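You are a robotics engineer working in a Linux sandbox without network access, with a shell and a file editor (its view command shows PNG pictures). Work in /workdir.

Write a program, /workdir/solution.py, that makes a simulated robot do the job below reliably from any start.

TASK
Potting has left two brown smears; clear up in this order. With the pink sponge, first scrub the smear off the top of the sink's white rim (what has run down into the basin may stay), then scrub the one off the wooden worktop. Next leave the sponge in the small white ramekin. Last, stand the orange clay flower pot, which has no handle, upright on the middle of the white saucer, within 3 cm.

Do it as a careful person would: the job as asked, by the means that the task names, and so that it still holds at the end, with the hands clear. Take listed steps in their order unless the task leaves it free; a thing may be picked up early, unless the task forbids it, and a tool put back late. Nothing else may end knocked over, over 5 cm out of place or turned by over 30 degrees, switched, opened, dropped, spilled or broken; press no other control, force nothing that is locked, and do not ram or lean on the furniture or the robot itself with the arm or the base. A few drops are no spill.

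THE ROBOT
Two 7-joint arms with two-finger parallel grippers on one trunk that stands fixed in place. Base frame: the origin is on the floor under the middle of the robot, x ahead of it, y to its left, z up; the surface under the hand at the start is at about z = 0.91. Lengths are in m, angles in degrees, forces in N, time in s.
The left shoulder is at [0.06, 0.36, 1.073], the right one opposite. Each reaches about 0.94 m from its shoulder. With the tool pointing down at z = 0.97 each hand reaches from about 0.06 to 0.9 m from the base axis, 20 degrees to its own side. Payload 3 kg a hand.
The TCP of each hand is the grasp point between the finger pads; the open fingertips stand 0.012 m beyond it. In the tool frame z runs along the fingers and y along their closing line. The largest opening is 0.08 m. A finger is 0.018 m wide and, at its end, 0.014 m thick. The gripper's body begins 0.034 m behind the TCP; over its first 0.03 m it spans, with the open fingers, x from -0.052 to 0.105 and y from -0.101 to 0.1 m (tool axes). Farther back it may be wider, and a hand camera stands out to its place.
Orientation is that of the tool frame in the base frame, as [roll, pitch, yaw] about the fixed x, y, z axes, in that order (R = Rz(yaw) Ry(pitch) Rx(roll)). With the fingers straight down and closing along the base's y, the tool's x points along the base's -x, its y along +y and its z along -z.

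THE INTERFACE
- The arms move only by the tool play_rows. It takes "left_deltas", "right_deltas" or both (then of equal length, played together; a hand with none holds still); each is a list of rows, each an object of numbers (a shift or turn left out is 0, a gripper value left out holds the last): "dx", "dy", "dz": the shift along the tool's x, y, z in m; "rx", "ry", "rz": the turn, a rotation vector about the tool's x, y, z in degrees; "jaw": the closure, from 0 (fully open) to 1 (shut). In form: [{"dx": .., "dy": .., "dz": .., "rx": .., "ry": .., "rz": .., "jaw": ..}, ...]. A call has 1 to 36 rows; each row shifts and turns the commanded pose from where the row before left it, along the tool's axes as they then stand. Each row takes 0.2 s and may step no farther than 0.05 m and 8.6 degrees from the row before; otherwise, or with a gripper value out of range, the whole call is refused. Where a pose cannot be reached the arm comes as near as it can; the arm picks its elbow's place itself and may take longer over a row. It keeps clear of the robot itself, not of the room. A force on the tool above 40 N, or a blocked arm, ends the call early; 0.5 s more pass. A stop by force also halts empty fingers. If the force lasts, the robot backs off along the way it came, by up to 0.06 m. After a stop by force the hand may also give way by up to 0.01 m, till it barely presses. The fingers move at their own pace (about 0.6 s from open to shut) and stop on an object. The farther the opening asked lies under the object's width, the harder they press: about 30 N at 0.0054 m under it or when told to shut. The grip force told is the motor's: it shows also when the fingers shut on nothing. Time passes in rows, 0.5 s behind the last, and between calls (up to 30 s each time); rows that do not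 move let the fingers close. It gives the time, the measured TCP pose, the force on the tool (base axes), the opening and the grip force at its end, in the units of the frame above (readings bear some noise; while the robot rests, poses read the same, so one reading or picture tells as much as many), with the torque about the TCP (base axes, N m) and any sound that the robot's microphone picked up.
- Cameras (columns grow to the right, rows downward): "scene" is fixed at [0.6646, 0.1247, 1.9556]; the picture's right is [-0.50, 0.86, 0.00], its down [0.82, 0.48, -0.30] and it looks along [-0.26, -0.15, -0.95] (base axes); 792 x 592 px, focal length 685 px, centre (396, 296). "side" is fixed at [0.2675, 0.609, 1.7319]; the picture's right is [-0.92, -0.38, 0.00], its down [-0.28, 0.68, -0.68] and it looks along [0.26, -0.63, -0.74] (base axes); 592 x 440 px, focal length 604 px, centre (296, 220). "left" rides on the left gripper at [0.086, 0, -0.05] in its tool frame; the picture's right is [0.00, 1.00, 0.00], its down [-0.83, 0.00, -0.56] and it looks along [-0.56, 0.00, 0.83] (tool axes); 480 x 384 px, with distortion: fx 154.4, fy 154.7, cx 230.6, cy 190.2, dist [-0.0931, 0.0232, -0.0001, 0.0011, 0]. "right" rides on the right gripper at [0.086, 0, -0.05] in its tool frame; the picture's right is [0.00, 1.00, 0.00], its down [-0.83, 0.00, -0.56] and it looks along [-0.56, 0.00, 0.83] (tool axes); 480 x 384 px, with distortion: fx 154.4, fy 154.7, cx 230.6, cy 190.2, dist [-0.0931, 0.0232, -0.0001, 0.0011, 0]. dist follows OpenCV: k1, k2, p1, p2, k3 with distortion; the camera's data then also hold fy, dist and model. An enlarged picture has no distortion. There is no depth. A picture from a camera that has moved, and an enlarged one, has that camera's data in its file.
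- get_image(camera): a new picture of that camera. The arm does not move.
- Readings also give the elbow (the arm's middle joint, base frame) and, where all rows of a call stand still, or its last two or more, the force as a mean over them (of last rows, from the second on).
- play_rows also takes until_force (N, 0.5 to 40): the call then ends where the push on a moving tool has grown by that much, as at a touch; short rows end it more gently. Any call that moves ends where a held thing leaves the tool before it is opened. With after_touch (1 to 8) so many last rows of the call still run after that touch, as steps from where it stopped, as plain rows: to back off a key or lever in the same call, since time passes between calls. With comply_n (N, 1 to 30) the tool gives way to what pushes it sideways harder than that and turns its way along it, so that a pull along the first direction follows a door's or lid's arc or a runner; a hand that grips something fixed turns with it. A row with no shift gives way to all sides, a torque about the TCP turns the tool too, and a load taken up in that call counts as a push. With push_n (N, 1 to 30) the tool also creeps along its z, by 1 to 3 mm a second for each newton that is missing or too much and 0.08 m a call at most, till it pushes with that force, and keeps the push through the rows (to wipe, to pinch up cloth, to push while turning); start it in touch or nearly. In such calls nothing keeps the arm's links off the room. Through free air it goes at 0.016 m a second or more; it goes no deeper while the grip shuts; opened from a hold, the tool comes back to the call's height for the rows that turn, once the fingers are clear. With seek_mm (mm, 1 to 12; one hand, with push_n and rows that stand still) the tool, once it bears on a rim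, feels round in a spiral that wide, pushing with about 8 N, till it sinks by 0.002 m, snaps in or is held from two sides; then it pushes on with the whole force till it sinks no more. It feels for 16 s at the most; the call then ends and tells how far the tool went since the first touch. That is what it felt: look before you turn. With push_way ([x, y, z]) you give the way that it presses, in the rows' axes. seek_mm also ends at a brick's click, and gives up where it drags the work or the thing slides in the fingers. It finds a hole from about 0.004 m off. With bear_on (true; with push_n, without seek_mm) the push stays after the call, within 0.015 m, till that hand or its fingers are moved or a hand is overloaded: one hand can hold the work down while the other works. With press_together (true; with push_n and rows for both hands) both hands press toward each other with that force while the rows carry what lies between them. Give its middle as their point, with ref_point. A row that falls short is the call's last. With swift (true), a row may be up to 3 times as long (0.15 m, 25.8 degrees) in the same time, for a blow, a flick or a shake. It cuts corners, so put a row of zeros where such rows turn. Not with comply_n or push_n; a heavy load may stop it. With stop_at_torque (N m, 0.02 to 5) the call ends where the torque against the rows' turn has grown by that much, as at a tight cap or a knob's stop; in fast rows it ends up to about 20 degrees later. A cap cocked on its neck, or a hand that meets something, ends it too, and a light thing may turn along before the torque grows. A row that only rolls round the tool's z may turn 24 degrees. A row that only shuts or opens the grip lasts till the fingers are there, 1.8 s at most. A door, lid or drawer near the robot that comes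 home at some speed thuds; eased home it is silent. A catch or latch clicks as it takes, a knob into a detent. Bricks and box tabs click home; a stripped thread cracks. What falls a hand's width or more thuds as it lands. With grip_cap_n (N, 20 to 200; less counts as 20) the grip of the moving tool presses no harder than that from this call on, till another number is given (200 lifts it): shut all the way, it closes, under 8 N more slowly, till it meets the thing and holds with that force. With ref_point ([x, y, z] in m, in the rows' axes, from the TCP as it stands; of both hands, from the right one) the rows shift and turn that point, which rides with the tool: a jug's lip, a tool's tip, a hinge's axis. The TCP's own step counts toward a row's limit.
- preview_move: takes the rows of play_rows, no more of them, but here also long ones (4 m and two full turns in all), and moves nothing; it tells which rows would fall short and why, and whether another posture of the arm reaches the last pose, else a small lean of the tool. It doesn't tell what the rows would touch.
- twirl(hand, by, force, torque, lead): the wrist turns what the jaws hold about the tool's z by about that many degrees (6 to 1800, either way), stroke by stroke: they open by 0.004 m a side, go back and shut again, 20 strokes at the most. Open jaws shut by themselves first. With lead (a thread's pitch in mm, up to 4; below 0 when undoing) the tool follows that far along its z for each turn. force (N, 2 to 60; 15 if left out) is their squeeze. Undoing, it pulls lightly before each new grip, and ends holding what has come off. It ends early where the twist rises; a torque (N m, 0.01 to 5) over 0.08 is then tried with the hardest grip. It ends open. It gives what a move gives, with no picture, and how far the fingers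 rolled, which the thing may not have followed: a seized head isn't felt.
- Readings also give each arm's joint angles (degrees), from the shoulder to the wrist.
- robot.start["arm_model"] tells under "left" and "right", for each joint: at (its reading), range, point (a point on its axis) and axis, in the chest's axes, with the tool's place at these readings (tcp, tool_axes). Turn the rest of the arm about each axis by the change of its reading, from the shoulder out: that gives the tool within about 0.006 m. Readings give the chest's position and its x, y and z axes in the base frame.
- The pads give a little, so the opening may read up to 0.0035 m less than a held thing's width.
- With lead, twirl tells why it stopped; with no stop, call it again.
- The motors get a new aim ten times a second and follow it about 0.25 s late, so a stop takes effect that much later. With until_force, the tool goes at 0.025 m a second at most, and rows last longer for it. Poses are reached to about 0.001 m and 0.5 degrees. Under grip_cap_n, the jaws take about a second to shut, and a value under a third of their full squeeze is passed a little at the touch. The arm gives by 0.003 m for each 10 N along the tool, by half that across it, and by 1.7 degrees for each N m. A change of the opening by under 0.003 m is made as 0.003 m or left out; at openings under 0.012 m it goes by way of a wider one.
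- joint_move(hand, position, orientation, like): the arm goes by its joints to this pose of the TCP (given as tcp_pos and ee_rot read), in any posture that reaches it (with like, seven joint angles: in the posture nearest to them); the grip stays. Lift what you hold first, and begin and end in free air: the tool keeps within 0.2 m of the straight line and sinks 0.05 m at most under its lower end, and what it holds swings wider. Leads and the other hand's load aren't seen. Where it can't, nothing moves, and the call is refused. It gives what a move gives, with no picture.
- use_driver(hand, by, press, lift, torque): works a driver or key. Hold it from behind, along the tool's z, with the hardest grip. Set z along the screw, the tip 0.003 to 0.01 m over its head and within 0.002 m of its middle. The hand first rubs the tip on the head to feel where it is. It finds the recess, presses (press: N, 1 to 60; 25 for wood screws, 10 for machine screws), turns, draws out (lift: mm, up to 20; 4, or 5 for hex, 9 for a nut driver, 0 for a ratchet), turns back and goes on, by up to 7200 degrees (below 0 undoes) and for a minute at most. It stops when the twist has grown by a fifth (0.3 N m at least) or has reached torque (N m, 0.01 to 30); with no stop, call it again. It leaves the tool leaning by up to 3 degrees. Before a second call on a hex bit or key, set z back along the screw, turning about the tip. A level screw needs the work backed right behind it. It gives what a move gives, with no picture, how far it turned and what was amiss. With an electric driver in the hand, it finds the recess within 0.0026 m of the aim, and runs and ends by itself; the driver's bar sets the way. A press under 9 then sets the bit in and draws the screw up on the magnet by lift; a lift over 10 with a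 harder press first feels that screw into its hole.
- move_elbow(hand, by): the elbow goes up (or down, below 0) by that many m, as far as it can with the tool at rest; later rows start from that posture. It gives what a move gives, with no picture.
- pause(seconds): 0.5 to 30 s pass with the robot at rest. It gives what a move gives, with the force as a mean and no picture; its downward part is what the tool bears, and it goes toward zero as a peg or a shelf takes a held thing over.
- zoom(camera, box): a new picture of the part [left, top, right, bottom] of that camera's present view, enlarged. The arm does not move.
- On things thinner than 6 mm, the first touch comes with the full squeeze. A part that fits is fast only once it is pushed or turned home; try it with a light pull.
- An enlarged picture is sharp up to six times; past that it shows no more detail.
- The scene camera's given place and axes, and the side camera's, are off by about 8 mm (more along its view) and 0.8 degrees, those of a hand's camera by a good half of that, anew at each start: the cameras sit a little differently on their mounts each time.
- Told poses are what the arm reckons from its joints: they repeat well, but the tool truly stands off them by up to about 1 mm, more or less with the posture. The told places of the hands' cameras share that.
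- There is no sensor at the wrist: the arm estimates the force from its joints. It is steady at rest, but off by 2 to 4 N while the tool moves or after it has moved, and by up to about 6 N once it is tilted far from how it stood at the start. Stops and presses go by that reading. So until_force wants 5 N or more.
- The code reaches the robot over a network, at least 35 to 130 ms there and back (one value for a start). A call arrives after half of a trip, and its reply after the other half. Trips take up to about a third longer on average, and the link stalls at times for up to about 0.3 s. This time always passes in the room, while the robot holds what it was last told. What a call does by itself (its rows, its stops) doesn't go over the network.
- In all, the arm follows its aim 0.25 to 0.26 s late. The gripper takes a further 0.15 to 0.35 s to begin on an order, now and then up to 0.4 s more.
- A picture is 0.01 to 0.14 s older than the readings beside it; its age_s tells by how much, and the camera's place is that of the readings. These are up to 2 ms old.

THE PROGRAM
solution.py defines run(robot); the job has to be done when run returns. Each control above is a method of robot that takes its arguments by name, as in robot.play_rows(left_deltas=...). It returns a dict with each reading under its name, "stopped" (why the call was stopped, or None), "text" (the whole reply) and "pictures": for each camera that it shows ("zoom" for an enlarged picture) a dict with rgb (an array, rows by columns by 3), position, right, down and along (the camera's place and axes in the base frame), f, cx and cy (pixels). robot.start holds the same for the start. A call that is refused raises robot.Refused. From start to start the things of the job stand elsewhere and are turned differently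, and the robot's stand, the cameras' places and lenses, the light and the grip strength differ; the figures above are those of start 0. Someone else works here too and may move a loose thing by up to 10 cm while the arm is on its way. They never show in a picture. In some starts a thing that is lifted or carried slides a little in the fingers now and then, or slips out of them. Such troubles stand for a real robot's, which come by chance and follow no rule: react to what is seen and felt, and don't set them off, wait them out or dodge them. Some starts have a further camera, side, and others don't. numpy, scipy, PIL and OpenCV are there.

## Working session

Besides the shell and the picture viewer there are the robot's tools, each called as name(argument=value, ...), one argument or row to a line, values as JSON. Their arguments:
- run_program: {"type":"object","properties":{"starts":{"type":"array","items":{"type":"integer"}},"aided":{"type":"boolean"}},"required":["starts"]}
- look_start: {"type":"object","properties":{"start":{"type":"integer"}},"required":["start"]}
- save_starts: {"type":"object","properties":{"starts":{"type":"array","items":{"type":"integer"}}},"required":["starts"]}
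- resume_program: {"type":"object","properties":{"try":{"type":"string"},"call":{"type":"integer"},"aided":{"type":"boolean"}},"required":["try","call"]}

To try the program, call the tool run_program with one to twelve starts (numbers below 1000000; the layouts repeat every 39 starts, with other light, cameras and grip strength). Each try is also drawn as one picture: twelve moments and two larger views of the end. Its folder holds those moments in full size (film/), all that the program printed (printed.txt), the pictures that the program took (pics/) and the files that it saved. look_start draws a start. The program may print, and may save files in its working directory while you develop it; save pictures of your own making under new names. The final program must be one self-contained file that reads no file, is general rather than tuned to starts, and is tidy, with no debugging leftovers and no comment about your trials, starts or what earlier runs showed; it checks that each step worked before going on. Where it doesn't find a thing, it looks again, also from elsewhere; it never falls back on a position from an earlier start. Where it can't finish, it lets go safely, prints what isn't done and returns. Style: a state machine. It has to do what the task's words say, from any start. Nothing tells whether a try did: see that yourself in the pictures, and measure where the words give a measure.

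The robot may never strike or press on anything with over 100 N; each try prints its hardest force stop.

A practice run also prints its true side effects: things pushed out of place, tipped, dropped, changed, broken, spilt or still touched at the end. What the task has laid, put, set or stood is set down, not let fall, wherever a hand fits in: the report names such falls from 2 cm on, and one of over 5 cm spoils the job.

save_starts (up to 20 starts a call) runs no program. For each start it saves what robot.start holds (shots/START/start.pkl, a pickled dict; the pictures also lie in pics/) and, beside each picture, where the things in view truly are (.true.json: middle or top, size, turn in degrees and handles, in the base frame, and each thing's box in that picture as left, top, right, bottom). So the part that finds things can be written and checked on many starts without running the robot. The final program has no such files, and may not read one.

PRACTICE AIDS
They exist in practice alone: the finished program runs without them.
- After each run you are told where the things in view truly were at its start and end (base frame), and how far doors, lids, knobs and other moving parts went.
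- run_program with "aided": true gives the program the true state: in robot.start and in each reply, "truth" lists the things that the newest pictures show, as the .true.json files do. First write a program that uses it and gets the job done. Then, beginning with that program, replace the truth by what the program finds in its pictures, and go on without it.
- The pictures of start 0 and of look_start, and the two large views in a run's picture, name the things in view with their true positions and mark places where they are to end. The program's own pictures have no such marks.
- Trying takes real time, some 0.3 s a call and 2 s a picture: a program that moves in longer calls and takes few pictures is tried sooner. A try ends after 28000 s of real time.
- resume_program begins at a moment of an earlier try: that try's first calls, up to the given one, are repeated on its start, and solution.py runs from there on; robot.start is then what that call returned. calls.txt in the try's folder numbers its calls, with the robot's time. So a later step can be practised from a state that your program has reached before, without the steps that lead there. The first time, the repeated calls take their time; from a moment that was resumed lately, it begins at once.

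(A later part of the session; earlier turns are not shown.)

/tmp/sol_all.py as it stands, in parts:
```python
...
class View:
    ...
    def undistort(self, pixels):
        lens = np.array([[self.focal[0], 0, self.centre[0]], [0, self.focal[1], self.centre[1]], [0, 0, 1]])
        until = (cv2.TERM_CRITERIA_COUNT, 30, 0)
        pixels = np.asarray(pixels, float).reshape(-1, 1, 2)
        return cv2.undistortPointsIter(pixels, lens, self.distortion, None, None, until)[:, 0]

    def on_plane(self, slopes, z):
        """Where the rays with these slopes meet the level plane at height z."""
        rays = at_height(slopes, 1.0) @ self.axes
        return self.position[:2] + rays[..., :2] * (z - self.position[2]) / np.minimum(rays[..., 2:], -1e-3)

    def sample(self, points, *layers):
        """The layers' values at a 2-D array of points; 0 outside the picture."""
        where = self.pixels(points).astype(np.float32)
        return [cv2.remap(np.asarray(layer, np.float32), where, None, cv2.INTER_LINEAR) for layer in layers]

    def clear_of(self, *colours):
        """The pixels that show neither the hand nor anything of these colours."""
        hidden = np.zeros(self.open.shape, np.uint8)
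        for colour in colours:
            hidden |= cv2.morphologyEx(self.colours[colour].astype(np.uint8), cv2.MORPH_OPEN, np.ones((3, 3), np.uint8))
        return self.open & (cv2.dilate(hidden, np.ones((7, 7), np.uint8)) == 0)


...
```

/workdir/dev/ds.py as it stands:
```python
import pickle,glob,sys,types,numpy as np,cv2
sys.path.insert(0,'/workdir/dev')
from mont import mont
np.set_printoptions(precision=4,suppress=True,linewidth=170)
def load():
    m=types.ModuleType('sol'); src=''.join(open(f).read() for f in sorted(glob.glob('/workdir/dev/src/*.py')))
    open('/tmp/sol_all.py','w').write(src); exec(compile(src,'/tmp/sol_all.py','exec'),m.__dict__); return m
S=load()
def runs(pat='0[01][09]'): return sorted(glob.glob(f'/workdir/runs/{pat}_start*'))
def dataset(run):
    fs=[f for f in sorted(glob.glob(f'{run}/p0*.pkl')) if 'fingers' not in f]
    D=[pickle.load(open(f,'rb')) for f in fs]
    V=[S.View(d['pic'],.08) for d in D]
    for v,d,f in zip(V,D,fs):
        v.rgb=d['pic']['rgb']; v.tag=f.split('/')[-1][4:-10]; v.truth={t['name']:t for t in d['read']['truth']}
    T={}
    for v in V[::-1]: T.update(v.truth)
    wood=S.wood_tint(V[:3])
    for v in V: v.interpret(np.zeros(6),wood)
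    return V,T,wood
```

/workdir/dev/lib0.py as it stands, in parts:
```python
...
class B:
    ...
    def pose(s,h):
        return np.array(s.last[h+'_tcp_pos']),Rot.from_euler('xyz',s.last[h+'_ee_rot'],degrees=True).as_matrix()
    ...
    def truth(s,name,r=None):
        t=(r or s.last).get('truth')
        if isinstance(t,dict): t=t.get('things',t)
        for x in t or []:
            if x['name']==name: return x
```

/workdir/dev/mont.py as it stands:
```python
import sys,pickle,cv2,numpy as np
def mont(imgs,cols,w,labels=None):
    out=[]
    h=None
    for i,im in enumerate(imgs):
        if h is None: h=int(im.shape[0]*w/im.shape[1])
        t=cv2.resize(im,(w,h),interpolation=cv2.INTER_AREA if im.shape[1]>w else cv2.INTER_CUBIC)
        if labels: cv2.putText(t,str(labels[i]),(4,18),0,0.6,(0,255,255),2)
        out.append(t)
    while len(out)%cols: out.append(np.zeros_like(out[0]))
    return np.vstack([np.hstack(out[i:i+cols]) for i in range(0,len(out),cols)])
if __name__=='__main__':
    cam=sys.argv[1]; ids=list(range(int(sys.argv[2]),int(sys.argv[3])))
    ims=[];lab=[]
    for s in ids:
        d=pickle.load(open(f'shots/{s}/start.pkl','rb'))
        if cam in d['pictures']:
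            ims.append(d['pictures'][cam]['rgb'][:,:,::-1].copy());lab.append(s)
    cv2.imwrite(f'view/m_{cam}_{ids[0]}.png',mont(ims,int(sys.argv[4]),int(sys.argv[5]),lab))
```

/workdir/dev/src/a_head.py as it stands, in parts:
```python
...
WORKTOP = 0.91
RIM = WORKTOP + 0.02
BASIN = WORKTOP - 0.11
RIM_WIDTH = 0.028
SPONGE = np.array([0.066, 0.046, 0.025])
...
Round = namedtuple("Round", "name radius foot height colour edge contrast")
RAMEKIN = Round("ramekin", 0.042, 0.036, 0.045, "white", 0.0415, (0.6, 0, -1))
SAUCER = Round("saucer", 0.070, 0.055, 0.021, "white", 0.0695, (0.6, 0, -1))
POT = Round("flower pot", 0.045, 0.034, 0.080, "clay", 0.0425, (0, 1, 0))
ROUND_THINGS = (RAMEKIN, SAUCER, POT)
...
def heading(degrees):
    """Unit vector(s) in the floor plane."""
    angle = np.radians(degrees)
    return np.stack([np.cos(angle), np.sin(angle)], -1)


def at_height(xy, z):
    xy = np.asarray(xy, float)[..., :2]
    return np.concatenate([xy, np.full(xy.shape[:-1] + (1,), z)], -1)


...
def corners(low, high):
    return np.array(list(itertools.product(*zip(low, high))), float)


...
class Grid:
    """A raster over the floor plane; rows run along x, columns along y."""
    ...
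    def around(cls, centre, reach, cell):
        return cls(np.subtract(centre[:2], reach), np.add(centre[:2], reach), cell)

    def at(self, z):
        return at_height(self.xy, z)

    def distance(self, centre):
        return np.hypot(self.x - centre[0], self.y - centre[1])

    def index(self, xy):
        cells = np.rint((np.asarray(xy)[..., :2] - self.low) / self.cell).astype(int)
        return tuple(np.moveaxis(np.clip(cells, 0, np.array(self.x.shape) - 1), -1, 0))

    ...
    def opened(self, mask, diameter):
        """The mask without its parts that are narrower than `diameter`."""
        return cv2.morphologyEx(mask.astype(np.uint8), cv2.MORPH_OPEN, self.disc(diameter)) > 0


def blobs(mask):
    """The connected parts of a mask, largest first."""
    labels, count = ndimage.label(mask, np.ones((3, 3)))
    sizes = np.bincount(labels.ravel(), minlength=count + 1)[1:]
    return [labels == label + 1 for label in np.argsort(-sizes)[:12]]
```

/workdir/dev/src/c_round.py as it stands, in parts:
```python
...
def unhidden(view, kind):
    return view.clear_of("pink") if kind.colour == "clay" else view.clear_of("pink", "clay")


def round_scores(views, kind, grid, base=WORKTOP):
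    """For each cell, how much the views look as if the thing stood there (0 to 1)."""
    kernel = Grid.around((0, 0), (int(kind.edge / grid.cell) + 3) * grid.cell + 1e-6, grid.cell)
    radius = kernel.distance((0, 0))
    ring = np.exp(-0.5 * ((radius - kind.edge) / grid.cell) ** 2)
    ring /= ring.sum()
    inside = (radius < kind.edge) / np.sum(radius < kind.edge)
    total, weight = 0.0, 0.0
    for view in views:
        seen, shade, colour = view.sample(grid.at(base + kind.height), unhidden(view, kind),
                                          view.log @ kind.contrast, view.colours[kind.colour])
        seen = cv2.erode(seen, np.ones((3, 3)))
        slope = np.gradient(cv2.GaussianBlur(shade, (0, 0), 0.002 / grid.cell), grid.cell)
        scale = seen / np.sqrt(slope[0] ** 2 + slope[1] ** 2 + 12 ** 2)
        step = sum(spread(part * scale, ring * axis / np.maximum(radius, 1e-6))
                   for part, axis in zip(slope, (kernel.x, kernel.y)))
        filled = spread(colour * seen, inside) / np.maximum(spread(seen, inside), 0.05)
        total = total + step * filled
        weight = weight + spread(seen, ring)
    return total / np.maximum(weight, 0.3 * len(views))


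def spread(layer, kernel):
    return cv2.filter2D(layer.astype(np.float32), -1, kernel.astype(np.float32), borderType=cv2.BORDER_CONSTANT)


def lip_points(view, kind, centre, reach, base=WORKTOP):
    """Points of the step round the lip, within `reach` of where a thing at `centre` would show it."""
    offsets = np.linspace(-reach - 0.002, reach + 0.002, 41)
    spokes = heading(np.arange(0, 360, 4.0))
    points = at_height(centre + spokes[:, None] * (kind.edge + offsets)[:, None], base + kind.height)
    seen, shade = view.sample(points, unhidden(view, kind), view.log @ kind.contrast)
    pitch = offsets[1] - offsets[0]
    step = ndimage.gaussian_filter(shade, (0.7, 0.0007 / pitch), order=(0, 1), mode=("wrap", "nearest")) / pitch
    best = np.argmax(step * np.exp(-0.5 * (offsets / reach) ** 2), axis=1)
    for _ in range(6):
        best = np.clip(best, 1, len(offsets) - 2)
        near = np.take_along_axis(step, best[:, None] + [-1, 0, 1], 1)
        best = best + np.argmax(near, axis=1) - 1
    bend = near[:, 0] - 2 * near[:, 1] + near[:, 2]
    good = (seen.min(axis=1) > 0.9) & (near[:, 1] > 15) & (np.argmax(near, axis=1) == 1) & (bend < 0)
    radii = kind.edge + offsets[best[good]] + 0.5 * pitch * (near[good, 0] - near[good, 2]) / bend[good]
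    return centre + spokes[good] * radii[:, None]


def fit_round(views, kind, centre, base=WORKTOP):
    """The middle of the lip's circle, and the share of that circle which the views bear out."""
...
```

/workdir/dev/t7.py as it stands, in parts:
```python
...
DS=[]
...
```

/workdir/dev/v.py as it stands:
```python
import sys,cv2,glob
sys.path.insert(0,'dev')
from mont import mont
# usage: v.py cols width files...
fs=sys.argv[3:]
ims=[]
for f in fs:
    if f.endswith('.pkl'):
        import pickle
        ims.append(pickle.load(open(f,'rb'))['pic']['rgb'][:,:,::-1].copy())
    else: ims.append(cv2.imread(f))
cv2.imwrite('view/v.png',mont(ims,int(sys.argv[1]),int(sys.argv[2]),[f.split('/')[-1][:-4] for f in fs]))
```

View /workdir/view/v.png

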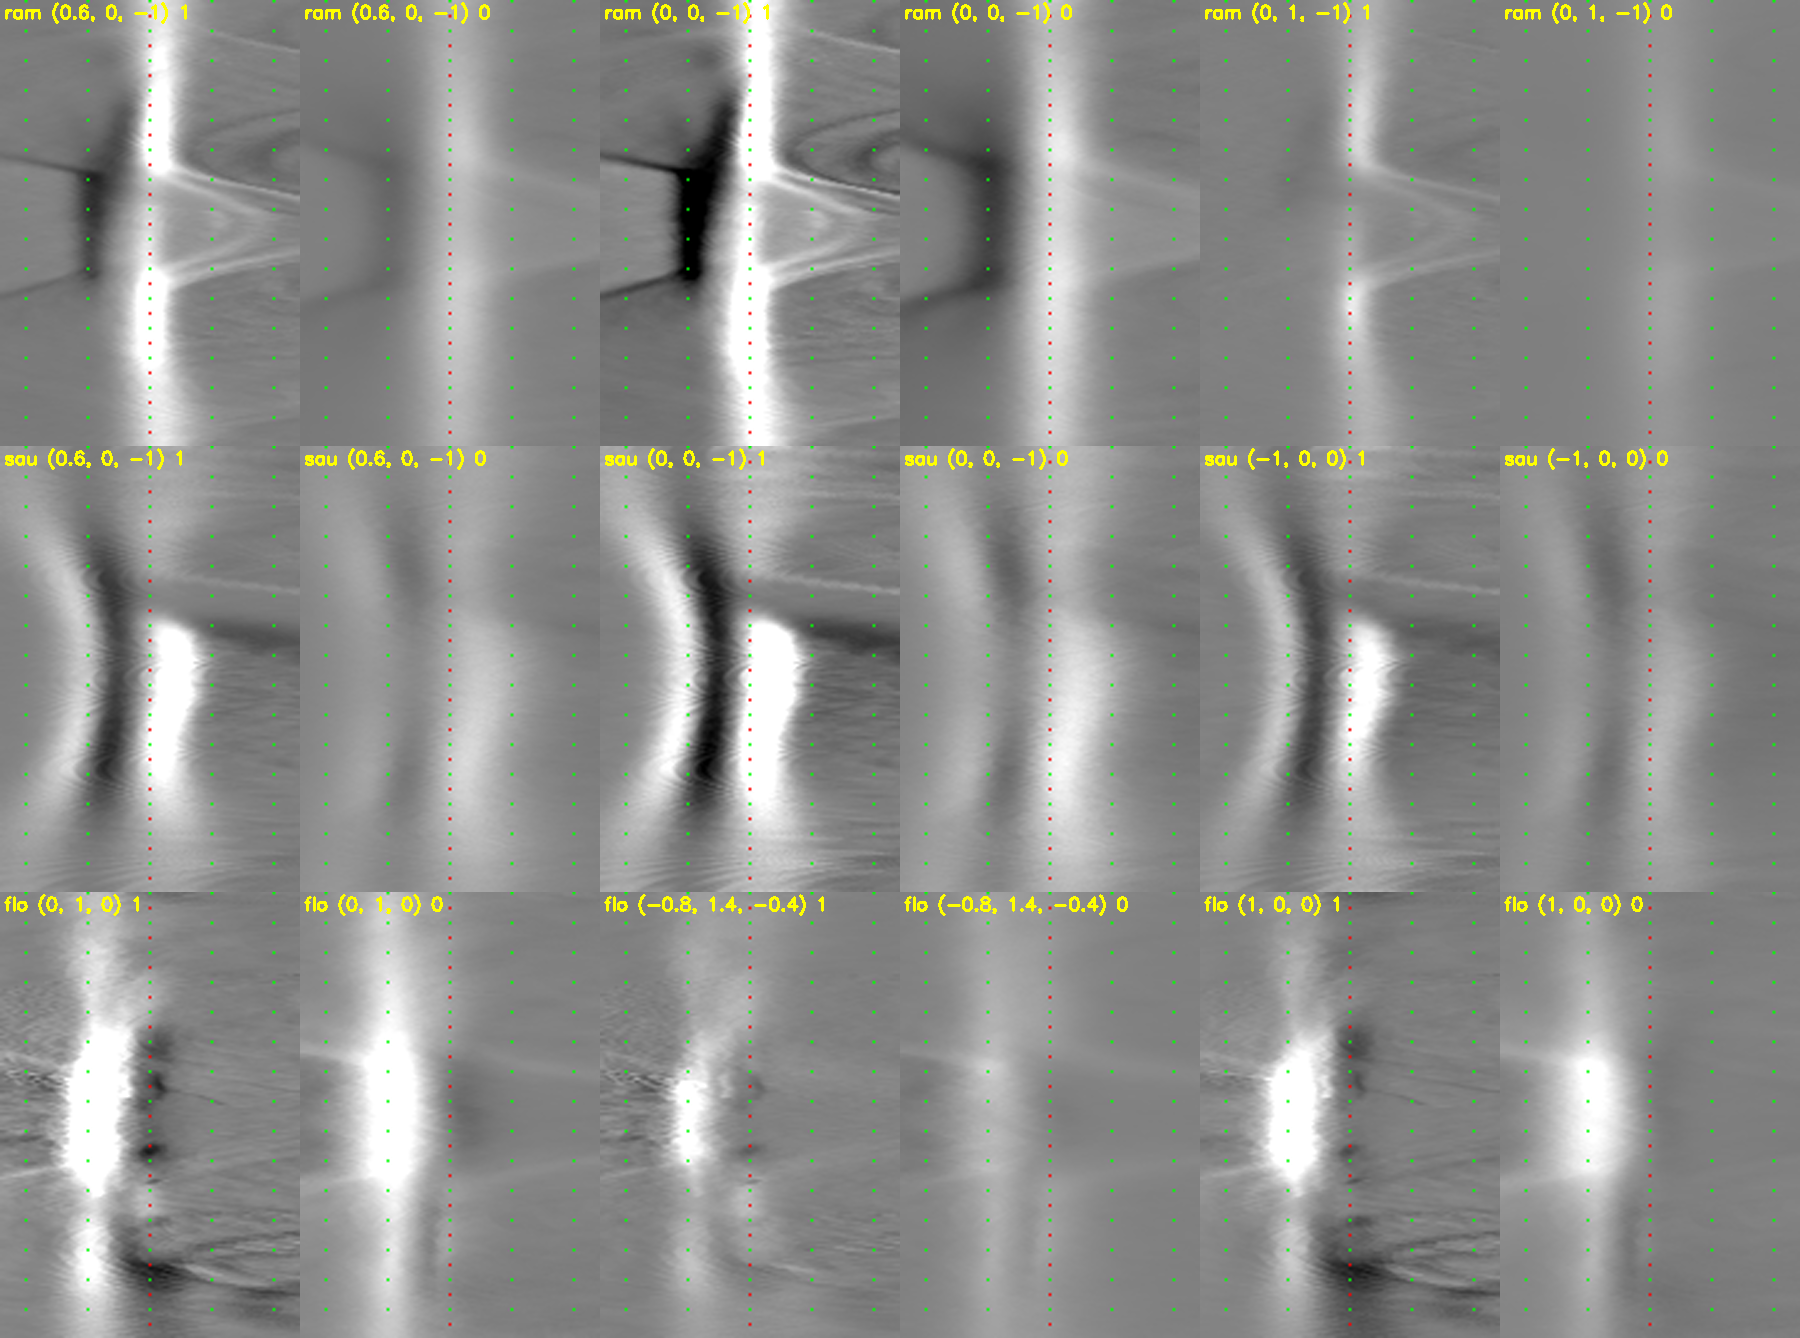

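```bash
cd /workdir; python3 - <<'E'
p='dev/src/a_head.py'; s=open(p).read()
s=s.replace('0.045, "white", 0.0415, (0.6, 0, -1)','0.045, "white", 0.0425, (0.6, 0, -1)').replace('0.021, "white", 0.0695, (0.6, 0, -1)','0.02, "white", 0.0712, (0.4, 0, -1)').replace('"clay", 0.0425','"clay", 0.040')
open(p,'w').write(s)
p='dev/src/c_round.py'; s=open(p).read()
a=s.index('def round_scores'); b=s.index('def lip_points')
s=s[:a]+'''def round_scores(views, kind, grid, base=WORKTOP):
    """For each cell, how much the views look as if the thing stood there (0 to 1)."""
    spokes = heading(np.arange(0, 360, 10.0))
    total, weight = 0.0, 0.0
    for view in views:
        seen, shade, colour = view.sample(grid.at(base + kind.height), unhidden(view, kind),
                                          view.log @ kind.contrast, view.colours[kind.colour])
        seen = cv2.erode(seen, np.ones((3, 3)))
        slope = np.stack(np.gradient(cv2.GaussianBlur(shade, (0, 0), 0.0015 / grid.cell), grid.cell), -1)
        slope *= (seen / np.sqrt(np.sum(slope ** 2, -1) + 12 ** 2))[..., None]
        step = cover = 0.0
        for spoke in spokes:
            outward = np.maximum(slope @ spoke, 0) ** 2
            step = step + shifted(outward, spoke * kind.edge / grid.cell)
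            cover = cover + shifted(seen, spoke * kind.edge / grid.cell)
        disc = grid.disc(2 * kind.edge).astype(np.float32)
        filled, shown = (cv2.filter2D(layer, -1, disc / disc.sum()) for layer in (colour * seen, seen))
        total = total + step * filled / np.maximum(shown, 0.03)
        weight = weight + cover
    return total / np.maximum(weight, 0.3 * len(spokes) * len(views))


def shifted(layer, cells):
    """The layer as it is that many cells farther on."""
    shift = np.float32([[1, 0, -cells[1]], [0, 1, -cells[0]]])
    return cv2.warpAffine(layer.astype(np.float32), shift, layer.shape[::-1])


'''+s[b:]
open(p,'w').write(s)
E
cat > dev/src/d_sponge.py <<'E'

# ---------------------------------------------------------------- finding the sponge

# `size` is the length, width and height as it lies; `yaw` is the direction of its length.
Sponge = namedtuple("Sponge", "centre yaw size misfit")
AROUND = heading(np.arange(0, 360, 7.5))


def outline(view, colour, least=25):
    """The slopes of the outline of the largest patch of a colour, and which of them are unhidden."""
    mask = cv2.morphologyEx((view.colours[colour] & view.open).astype(np.uint8), cv2.MORPH_CLOSE, np.ones((3, 3), np.uint8))
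    contours = cv2.findContours(cv2.morphologyEx(mask, cv2.MORPH_OPEN, np.ones((3, 3), np.uint8)),
                                cv2.RETR_EXTERNAL, cv2.CHAIN_APPROX_NONE)[0]
    contour = max(contours, key=cv2.contourArea, default=None)
    if contour is None or cv2.contourArea(contour) < least:
        return None
    pixels = contour[:, 0]
    inner = cv2.erode(view.open.astype(np.uint8), np.ones((5, 5), np.uint8))
    return view.undistort(pixels), inner[pixels[:, 1], pixels[:, 0]] > 0


def sponge_points(centre, yaw, size):
    """Points whose hull is the sponge, a box with rounded edges."""
    bevels = 0.003 * (1 - np.eye(3))
    box = np.concatenate([corners(bevel - size / 2, size / 2 - bevel) for bevel in bevels])
    return centre + box @ Rotation.from_euler("z", yaw, degrees=True).as_matrix().T


def fit_sponge(views, floor_at):
    """The pose in which the sponge, resting on one of its faces, best fills its outline in the views."""
    outlines = [(view, *found) for view in views if (found := outline(view, "pink"))]
    if not outlines:
        return None
    extents = []
    for view, slopes, unhidden_part in outlines:
        reach = slopes @ AROUND.T
        extents.append((view, reach.max(axis=0) + 0.5 / view.focal[0], unhidden_part[reach.argmax(axis=0)]))
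    view, slopes, _ = max(outlines, key=lambda found: found[2].mean() * len(found[1]))
    fits = []
    for floor, order in itertools.product((WORKTOP, RIM, BASIN), ((0, 1, 2), (0, 2, 1), (1, 2, 0))):
        size = SPONGE[list(order)]
        z = floor + size[2] / 2
        start = view.on_plane(slopes, z).mean(axis=0)
        if floor not in floor_at(start):
            continue

        def misfit(pose):
            points = sponge_points(at_height(pose[:2], z), pose[2], size)
            return np.concatenate([((seen.slopes(points) @ AROUND.T).max(axis=0) - extent)[whole]
                                   * 1000 * (seen.position[2] - z) for seen, extent, whole in extents])

        yaw = min(range(0, 180, 15), key=lambda turn: np.std(misfit([*start, turn])))
        fit = least_squares(misfit, [*start, yaw], loss="soft_l1", f_scale=0.7, x_scale=[0.001, 0.001, 1])
        fits.append(Sponge(at_height(fit.x[:2], z), fit.x[2], size, np.mean(np.abs(fit.fun))))
    return min(fits, key=lambda fit: fit.misfit, default=None)

E
cat > dev/t8.py <<'E'
from t7 import *
q=lambda a:np.round(np.percentile(a,[0,5,50,95,100]),2)
for k in S.ROUND_THINGS:
    tr=[];fa=[];er=[];sh=[];E=[];mt=[];mf=[];me=[]
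    for (V,T,wood),run in zip(DS,runs()):
        c=np.array(T[k.name]['centre'][:2]); g=S.Grid((.15,-.45),(1.0,.2),.003)
        VV=V[:4] if '010' in run else V[:3]
        sc=S.round_scores(VV,k,g); near=g.distance(c)<.025; i=np.unravel_index(np.argmax(sc*near),sc.shape)
        mt.append(sc[i]); mf.append((sc*~near*(g.y<T['pink sponge']['centre'][1]+.04)).max()); f,s=S.fit_round(VV,k,g.xy[i]); me.append(np.linalg.norm(f-c)*1000)
        for v in V:
            c=np.array((v.truth.get(k.name) or T[k.name])['centre'][:2]); d=c-v.position[:2]; h=v.position[2]-.91-k.height
            ring=S.at_height(c+S.heading(np.arange(0,360,10.))[None]*k.radius,.91+k.height)
            if v.sample(ring,v.open)[0].mean()<.5 or np.linalg.norm(d)>h*1.6 or h>.22: continue
            g=S.Grid.around(c,.2,.002); sc=S.round_scores([v],k,g); near=g.distance(c)<.025
            i=np.unravel_index(np.argmax(sc*near),sc.shape)
            tr.append(sc[i]); fa.append((sc*(g.distance(c)>.025)*(g.distance(c)<.12)*(g.y<T['pink sponge']['centre'][1]+.04)).max())
            f,s=S.fit_round([v],k,g.xy[i]); sh.append(s); er.append(np.linalg.norm(f-c)*1000); E.append([(f-c)@d/np.linalg.norm(d)*1000])
    print(k.name,'survey true',q(mt),'false',q(mf),'err',q(me))
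    print('   close',len(tr),'true',q(tr),'false',q(fa),'share',q(sh),'err',q(er),'radial',q(E))
for (V,T,wood),run in zip(DS,runs()):
    out=[]
    for vs in ([V[:3]]+[[v] for v in V if 'spo' in v.tag or v is V[-1] or v is V[-2] and '010' in run]):
        c=np.array((vs[0].truth.get('pink sponge') or T['pink sponge'])['centre'])
        f=S.fit_sponge(vs,lambda p:(S.WORKTOP,S.RIM,S.BASIN))
        out.append('%s %.1f h%.3f m%.2f |'%(np.round((f.centre-c)*1000,1),f.yaw%180,f.size[2],f.misfit))
    print(run[-7:],*out)
E
cd dev; time python3 t8.py
```

```text
ramekin survey true [0.48 0.56 0.79 0.89 0.92] false [0.29 0.29 0.35 0.43 0.44] err [0.24 0.46 0.93 1.37 1.7 ]
   close 47 true [0.45 0.52 0.93 0.97 0.98] false [0.1  0.13 0.23 0.47 0.78] share [0.57 0.67 0.97 1.   1.  ] err [0.14 0.28 0.85 1.91 2.52] radial [-1.24 -0.88  0.46  1.64  1.96]
saucer survey true [0.76 0.76 0.88 0.91 0.94] false [0.24 0.24 0.26 0.34 0.35] err [0.55 0.69 1.1  3.37 3.8 ]
   close 8 true [0.78 0.78 0.8  0.88 0.89] false [0.22 0.22 0.28 0.35 0.36] share [0.83 0.85 0.91 0.97 0.98] err [0.43 0.57 1.28 1.8  1.93] radial [0.11 0.17 1.2  1.75 1.86]
flower pot survey true [0.79 0.81 0.86 0.92 0.93] false [0.23 0.24 0.27 0.36 0.42] err [0.15 0.27 0.79 1.57 1.79]
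   close 32 true [0.64 0.67 0.94 0.96 0.97] false [0.17 0.23 0.37 0.47 0.48] share [0.28 0.64 0.87 1.   1.  ] err [0.11 0.13 0.67 1.94 2.59] radial [-1.91 -1.53 -0.04  0.93  1.66]
_start1 [ 0.1  2.5 -0.5] 90.6 h0.025 m1.57 | [-0.6  2.7 -0.5] 90.1 h0.025 m1.62 |
start10 [ 0.8 -1.1 -0.5] 89.6 h0.025 m1.35 | [ 0.9 -0.1 -0.5] 90.5 h0.025 m1.39 |
start14 [-0.3  1.8 -0.5] 90.3 h0.025 m1.47 | [-0.5  0.7 -0.5] 90.9 h0.025 m1.12 |
start19 [ 0.6 -0.6 -0.5] 91.0 h0.025 m1.36 | [-0.3  0.7 -0.5] 89.3 h0.025 m1.42 |
start28 [-0.7 -1.1 -0.5] 91.0 h0.025 m1.85 | [-0.2  0.4 -0.5] 91.3 h0.025 m1.49 |
start30 [ 1.1 -0.6 -0.5] 88.7 h0.025 m1.20 | [ 0.4  0.6 -0.5] 90.2 h0.025 m1.27 |
start34 [-0.  -1.2 -0.5] 90.8 h0.025 m1.22 | [ 0.2  0.1 -0.5] 90.0 h0.025 m1.24 |
_start8 [ 0.2  1.2 -0.5] 90.4 h0.025 m1.33 | [ 0.1  1.3 -0.5] 90.9 h0.025 m1.27 |
start13 [ 0.7  0.9 -0.5] 90.0 h0.025 m1.10 | [ 1.3  1.3 -0.5] 89.8 h0.025 m1.32 | [-0.6  0.4 -0.5] 90.4 h0.025 m1.32 |
_start2 [ 0.4  1.2 -0.5] 91.6 h0.025 m1.10 | [ 1.2  1.2 -0.5] 90.3 h0.025 m1.36 | [-0.7  0.8 -0.5] 89.7 h0.025 m1.32 |
start20 [ 0.3  1.  -0.5] 91.7 h0.025 m1.36 | [ 0.1  0.8 -0.5] 90.4 h0.025 m1.44 | [-0.4  0.8 -0.5] 89.4 h0.025 m1.21 |
start24 [-0.4  1.1 -0.5] 91.3 h0.025 m1.23 | [-0.   1.9 -0.5] 90.1 h0.025 m1.29 | [-1.4  0.4 -0.5] 90.3 h0.025 m1.17 |
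start26 [ 1.1  0.7 -0.5] 91.5 h0.025 m1.14 | [ 1.   0.8 -0.5] 89.5 h0.025 m1.32 | [-0.1  0.7 -0.5] 89.5 h0.025 m1.20 |
start36 [ 0.1  0.7 -0.5] 91.4 h0.025 m1.02 | [ 1.9  1.1 -0.5] 89.6 h0.025 m1.10 | [-1.3  0.2 -0.5] 90.8 h0.025 m1.18 |
start38 [ 0.4  0.8 -0.5] 89.5 h0.025 m1.04 | [ 0.7  0.7 -0.5] 90.3 h0.025 m1.39 | [-0.6  0.6 -0.5] 89.3 h0.025 m1.17 |
_start5 [ 0.2  0.7 -0.5] 91.6 h0.025 m1.17 | [ 1.1  0.7 -0.5] 90.3 h0.025 m1.38 | [-0.2  0.3 -0.5] 89.1 h0.025 m1.21 |
real	0m12.926s
user	0m12.133s
sys	0m1.004s
```

```bash
cd /workdir
ls runs/007_start34/*.pkl runs/006_start0/*.pkl | tr '\n' ' '; python3 dev/v.py 4 480 $(ls runs/007_start34/*.pkl | tail -8) $(ls runs/008_start0/*.pkl | head -4)
```

```text
runs/006_start0/p01_in_zleft.pkl runs/006_start0/p02_in_zleft.pkl runs/006_start0/p03_in_zleft.pkl runs/006_start0/p04_open_zleft.pkl runs/006_start0/p05_up_zleft.pkl runs/006_start0/p06_up_zleft.pkl runs/006_start0/p07_out_zleft.pkl runs/007_start34/p01_pre_zright.pkl runs/007_start34/p02_grip_zright.pkl runs/007_start34/p03_lift_zright.pkl runs/007_start34/p04_press_zright.pkl runs/007_start34/p05_rim_zright.pkl runs/007_start34/p06_above_zright.pkl runs/007_start34/p07_in_zright.pkl runs/007_start34/p08_open_zright.pkl runs/007_start34/p09_pressed_zright.pkl runs/007_start34/p10_out_zright.pkl runs/007_start34/p11_pot_zright.pkl runs/007_start34/p12_gripped_right.pkl runs/007_start34/p13_lifted_zright.pkl runs/007_start34/p14_saucer_right.pkl runs/007_start34/p15_saucer_zright.pkl runs/007_start34/p16_down_zright.pkl runs/007_start34/p17_end_zright.pkl 
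```

View /workdir/view/v.png

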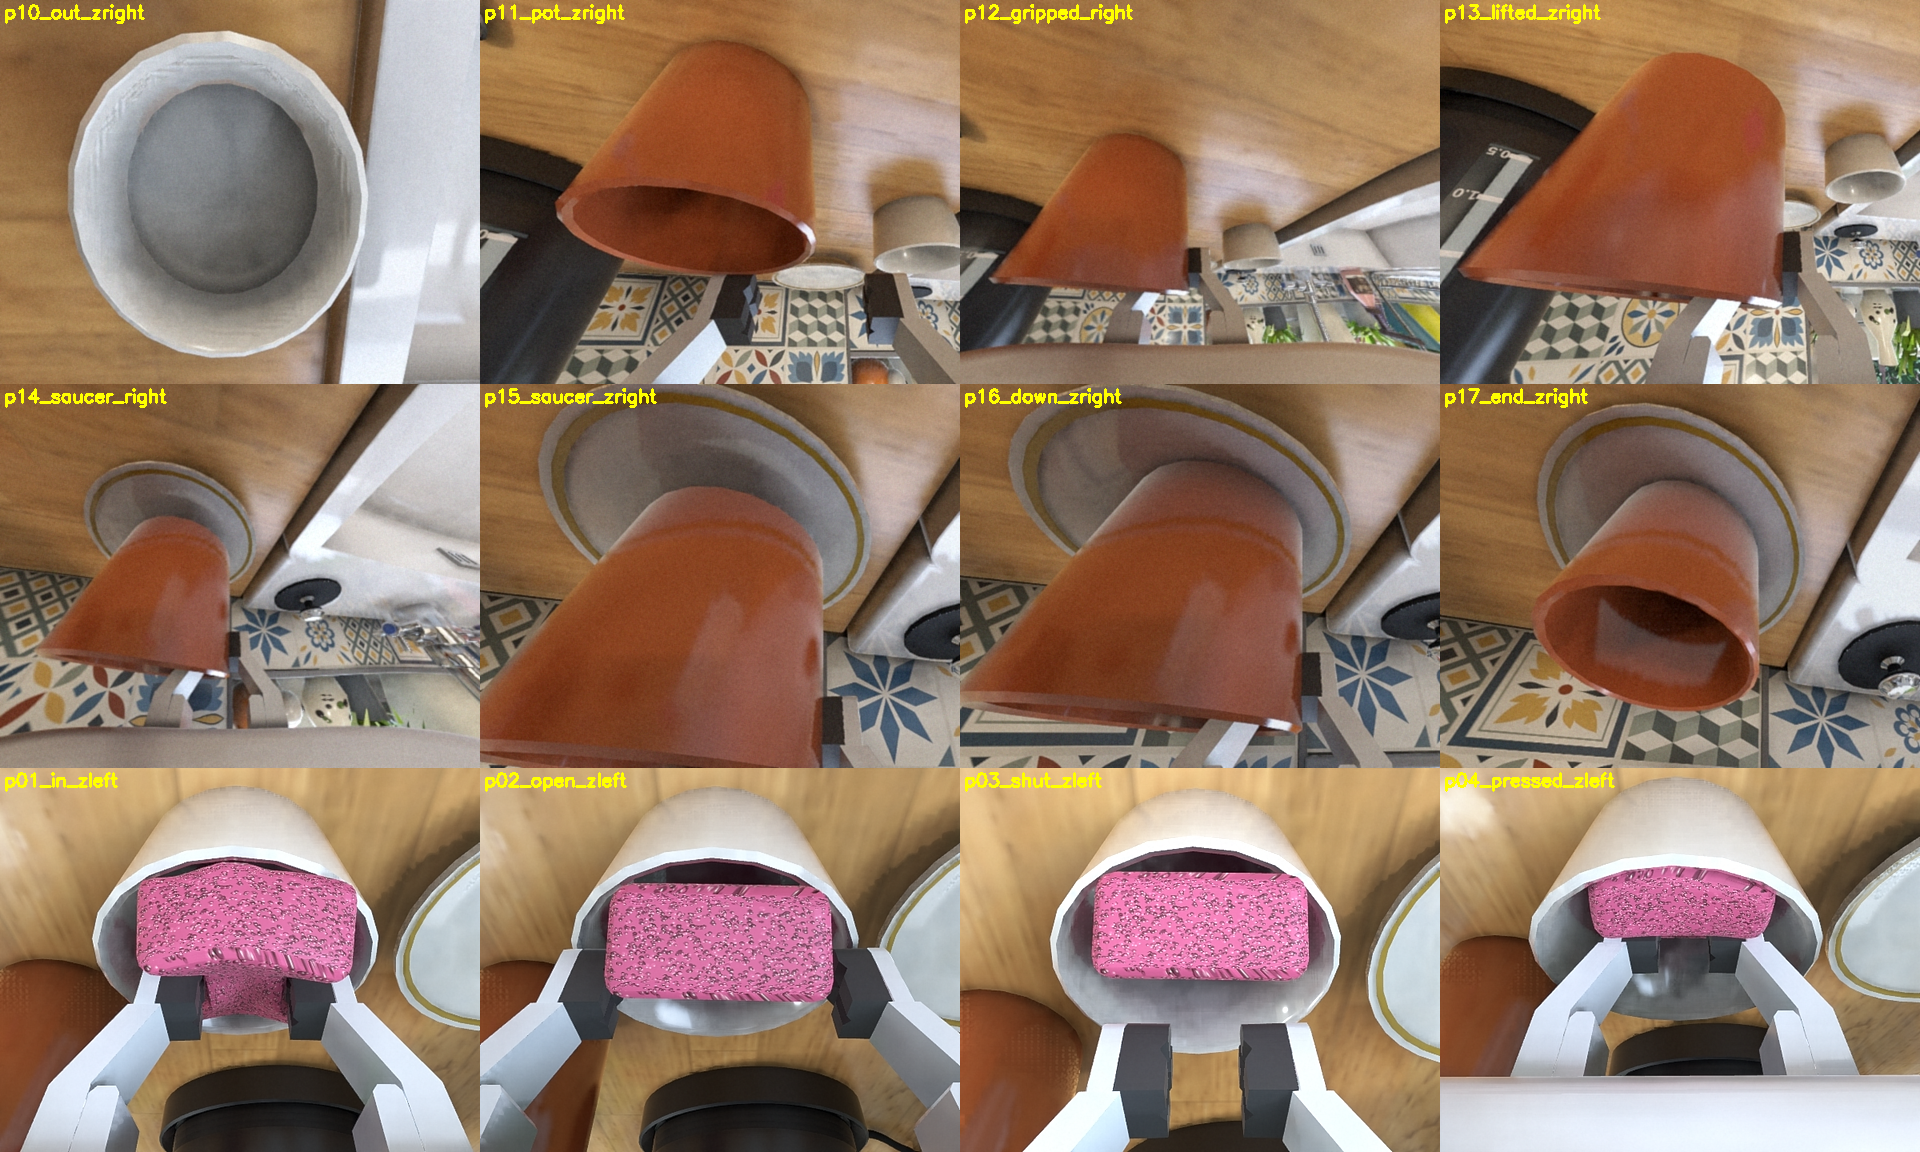

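```bash
cd /workdir; cat > dev/src/e_room.py <<'E'

# ---------------------------------------------------------------- the room

def layers(views, points, values, usable=lambda view: view.open):
    """What each view shows at the points, stacked; NaN where it does not see them."""
    stack = []
    for view in views:
        seen, value = view.sample(points, usable(view), values(view))
        stack.append(np.where(seen > 0.99, value, np.nan))
    return np.array(stack)


def low_median(stack, least=1):
    """The lower median over the views that see a point; 0 where fewer than `least` do."""
    count = np.sum(np.isfinite(stack), axis=0)
    middle = np.take_along_axis(np.sort(stack, axis=0), np.maximum(count - 1, 0)[None] // 2, 0)[0]
    return np.where(count >= least, middle, 0.0)


class Room:
    """The worktop, the sink on its left and all that stands there, as a map of heights."""

    LEDGE = 0.14
    TALL = 1.5

    def __init__(self, views):
        self.grid = Grid((0.1, -0.65), (1.1, 0.6), 0.003)
        self.things = {}
        self.trace_edges(views)
        along, across = self.measure(self.grid.xy)
        inside = (along > self.front) & (along < self.back)
        self.worktop = inside & (across < 0)
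        self.basin = (along > self.front + 0.01) & (along < self.back - self.LEDGE) & (across > RIM_WIDTH)
        self.built = np.where(self.worktop, WORKTOP, 0.0)
        self.built[(along > self.front - 0.03) & (across >= 0)] = RIM
        self.built[self.basin] = BASIN
        self.built[(along > self.back - self.LEDGE) & (across > RIM_WIDTH)] = RIM + 0.05
        self.built[(along > self.back - 1.5 * self.LEDGE) & (across > 0.18) | (along >= self.back)] = self.TALL
        self.clutter = np.zeros_like(self.built)

    def trace_edges(self, views):
        """Find the rim's outer edge, and the worktop's front and back."""
        grid = self.grid
        wood = low_median(layers(views, grid.at(WORKTOP), lambda view: view.colours["wood"])) > 0.5
        white = low_median(layers(views, grid.at(RIM), lambda view: view.colours["white"])) > 0.5
        patches = blobs(grid.opened(wood, 0.012))
        if not patches or patches[0].sum() * grid.cell ** 2 < 0.05:
            raise NotFound("worktop")
        wood = patches[0]
        last_wood = np.where(wood, grid.y, -np.inf).max(axis=1)
        first_white = np.where(white & (grid.y > last_wood[:, None] - 0.005), grid.y, np.inf).min(axis=1)
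        rows = np.isfinite(last_wood) & (first_white < last_wood + 0.03)
        if rows.sum() * grid.cell < 0.2:
            raise NotFound("rim of the sink")
        x, y = grid.x[rows, 0], first_white[rows] - grid.cell / 2
        line = least_squares(lambda p: p[0] + p[1] * (x - x.mean()) - y, [np.median(y), 0.0],
                             loss="cauchy", f_scale=0.002).x
        self.origin = np.array([x.mean(), line[0]])
        self.yaw = np.degrees(np.arctan(line[1]))
        self.axes = heading([self.yaw, self.yaw + 90])
        along, across = self.measure(grid.xy)
        strip = wood & (across > -0.25) & (across < -0.02)
        columns = strip.any(axis=0)
        self.front = np.percentile(np.where(strip, along, np.inf).min(axis=0)[columns], 30)
        self.back = np.percentile(np.where(strip, along, -np.inf).max(axis=0)[columns], 70)

    def measure(self, xy):
        """How far points lie along the rim, and across it from its outer edge toward the basin."""
        return np.moveaxis((np.asarray(xy)[..., :2] - self.origin) @ self.axes.T, -1, 0)

    def place(self, along, across):
        return self.origin + np.stack(np.broadcast_arrays(along, across), -1) @ self.axes

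    def floors_near(self, xy):
        near = self.built[self.grid.distance(xy) < 0.015]
        return [floor for floor in (WORKTOP, RIM, BASIN) if np.any(near == floor)]

    def carve(self, views, flat):
        """Map the things that are no part of the job: they reach up to where a view sees wood past them."""
        solid = self.worktop & ~flat
        for kind, centre in self.things.items():
            solid &= self.grid.distance(centre) > kind.radius + 0.012
        bare = [cv2.erode((view.colours["wood"] & view.open).astype(np.uint8), np.ones((2, 2), np.uint8)) for view in views]
        self.clutter[:] = 0
        for z in np.arange(WORKTOP, WORKTOP + 0.27, 0.015):
            for view, wood in zip(views, bare):
                solid &= view.sample(self.grid.at(z), wood)[0] < 0.5
            solid = self.grid.opened(solid, 0.01)
            self.clutter[solid] = z + 0.015

    def heights(self, without=()):
        heights = np.maximum(self.built, self.clutter)
        for kind, centre in self.things.items():
            if kind not in without:
                covered = self.grid.distance(centre) < kind.radius
                heights[covered] = np.maximum(heights[covered], WORKTOP + kind.height)
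        return heights.astype(np.float32)

    def in_sight(self, view, points):
        """Whether no round thing stands between the camera and the points."""
        free = np.ones(points.shape[:-1], bool)
        for kind, centre in self.things.items():
            for share in (0.0, 0.33, 0.67, 1.0):
                rise = (WORKTOP + share * kind.height - points[..., 2:]) / (view.position[2] - points[..., 2:])
                passing = (points + np.maximum(rise, 0) * (view.position - points))[..., :2]
                free &= np.linalg.norm(passing - centre, axis=-1) > kind.radius + 0.005
        return free

    def stain(self, views, points):
        """How much browner than the wood each view shows the points; NaN where they are hidden."""
        stack = layers(views, points, lambda view: (view.red + view.yellow) / 2, lambda view: view.clear_of("pink"))
        for view, layer in zip(views, stack):
            layer[~self.in_sight(view, points)] = np.nan
        return stack

    def worktop_smear(self, views):
        """The points of the largest flat brown patch on the worktop."""
        stack = self.stain(views, self.grid.at(WORKTOP))
        brown = low_median(layers(views, self.grid.at(WORKTOP), lambda view: view.yellow)) > 0.12
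        near_rim = self.measure(self.grid.xy)[1] > -0.01
        self.dbg = low_median(stack, 2)
        patches = blobs(self.grid.opened((low_median(stack, 2) > 0.16) & brown & self.worktop & ~near_rim, 0.009))
        return self.grid.xy[patches[0]] if patches else np.empty((0, 2))

    def rim_stain(self, views, start, end):
        """The places along the rim, and how much browner than the bare rim its top is there."""
        along = np.arange(start, end, 0.0015)
        points = at_height(self.place(along[:, None], np.linspace(0.005, RIM_WIDTH - 0.004, 12)), RIM)
        stack = self.stain(views, points)
        for layer in stack:
            if np.isfinite(layer).any():
                layer -= np.nanpercentile(layer, 25)
        return along, low_median(stack)

E
cat >> dev/src/a_head.py <<'E'

class NotFound(Exception):
    """A thing of the job does not show in the pictures."""

E
cat > dev/t9.py <<'E'
from t7 import *
import time
ims=[];lab=[];ims2=[]
for (V,T,wood),run in zip(DS,runs()):
    VV=V[:5] if '010' in run else V[:3]
    t=time.time()
    R=S.Room(VV); sp=np.array(T['pink sponge']['centre'][:2])
    for k in S.ROUND_THINGS: R.things[k]=np.array(T[k.name]['centre'][:2])
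    sm=R.worktop_smear(VV)
    flat=(R.grid.distance(sp)<.055)|(R.grid.distance(sm.mean(0))<.06)
    R.carve(VV,flat)
    a,st=R.rim_stain(VV,R.front,R.back-.14); p=st.mean(1); d=a[p>.15]+R.origin[0]-sp[0]
    print(run[-7:],'rim %.4f yaw %.2f front %.3f back %.3f'%(R.origin[1]-sp[1],R.yaw,R.front+R.origin[0]-sp[0],R.back+R.origin[0]-sp[0]),'smear',sm.min(0)-sp,sm.max(0)-sp,len(sm),'rimsm %.3f %.3f max %.2f rest %.3f'%(d.min(),d.max(),p.max(),st[np.abs(a+R.origin[0]-sp[0]+.03)>.05].max()),'%.1fs'%(time.time()-t))
    H=R.heights(); im=cv2.applyColorMap(np.clip((H-.88)*800,0,255).astype(np.uint8),cv2.COLORMAP_TURBO); im[R.grid.index(sm)]=255
    ims.append(im[:,:300].copy()); lab.append(run[-7:])
    ims2.append(cv2.applyColorMap(np.clip((R.dbg+.1)*600,0,255).astype(np.uint8),cv2.COLORMAP_TURBO)[:,:300].copy())
cv2.imwrite('/workdir/view/v.png',mont(ims[4:]+ims2[4:],6,320,lab[4:]*2))
E
cd dev; python3 t9.py
```

```text
_start1 rim 0.0638 yaw -0.65 front -0.159 back 0.535 smear [-0.076 -0.102] [-0.067 -0.09 ] 10 rimsm -0.079 -0.021 max 0.35 rest 0.258 0.8s
start10 rim 0.0662 yaw -0.07 front -0.166 back 0.569 smear [-0.115 -0.145] [-0.064 -0.085] 249 rimsm -0.077 -0.020 max 0.32 rest 0.212 0.8sTraceback (most recent call last):
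  File "/workdir/dev/t9.py", line 13, in <module>
    print(run[-7:],'rim %.4f yaw %.2f front %.3f back %.3f'%(R.origin[1]-sp[1],R.yaw,R.front+R.origin[0]-sp[0],R.back+R.origin[0]-sp[0]),'smear',sm.min(0)-sp,sm.max(0)-sp,len(sm),'rimsm %.3f %.3f max %.2f rest %.3f'%(d.min(),d.max(),p.max(),st[np.abs(a+R.origin[0]-sp[0]+.03)>.05].max()),'%.1fs'%(time.time()-t))
                                                                                                                                                                                                                         ~~~~~^^
    return umr_minimum(a, axis, None, out, keepdims, initial, where)
ValueError: zero-size array to reduction operation minimum which has no identity
```

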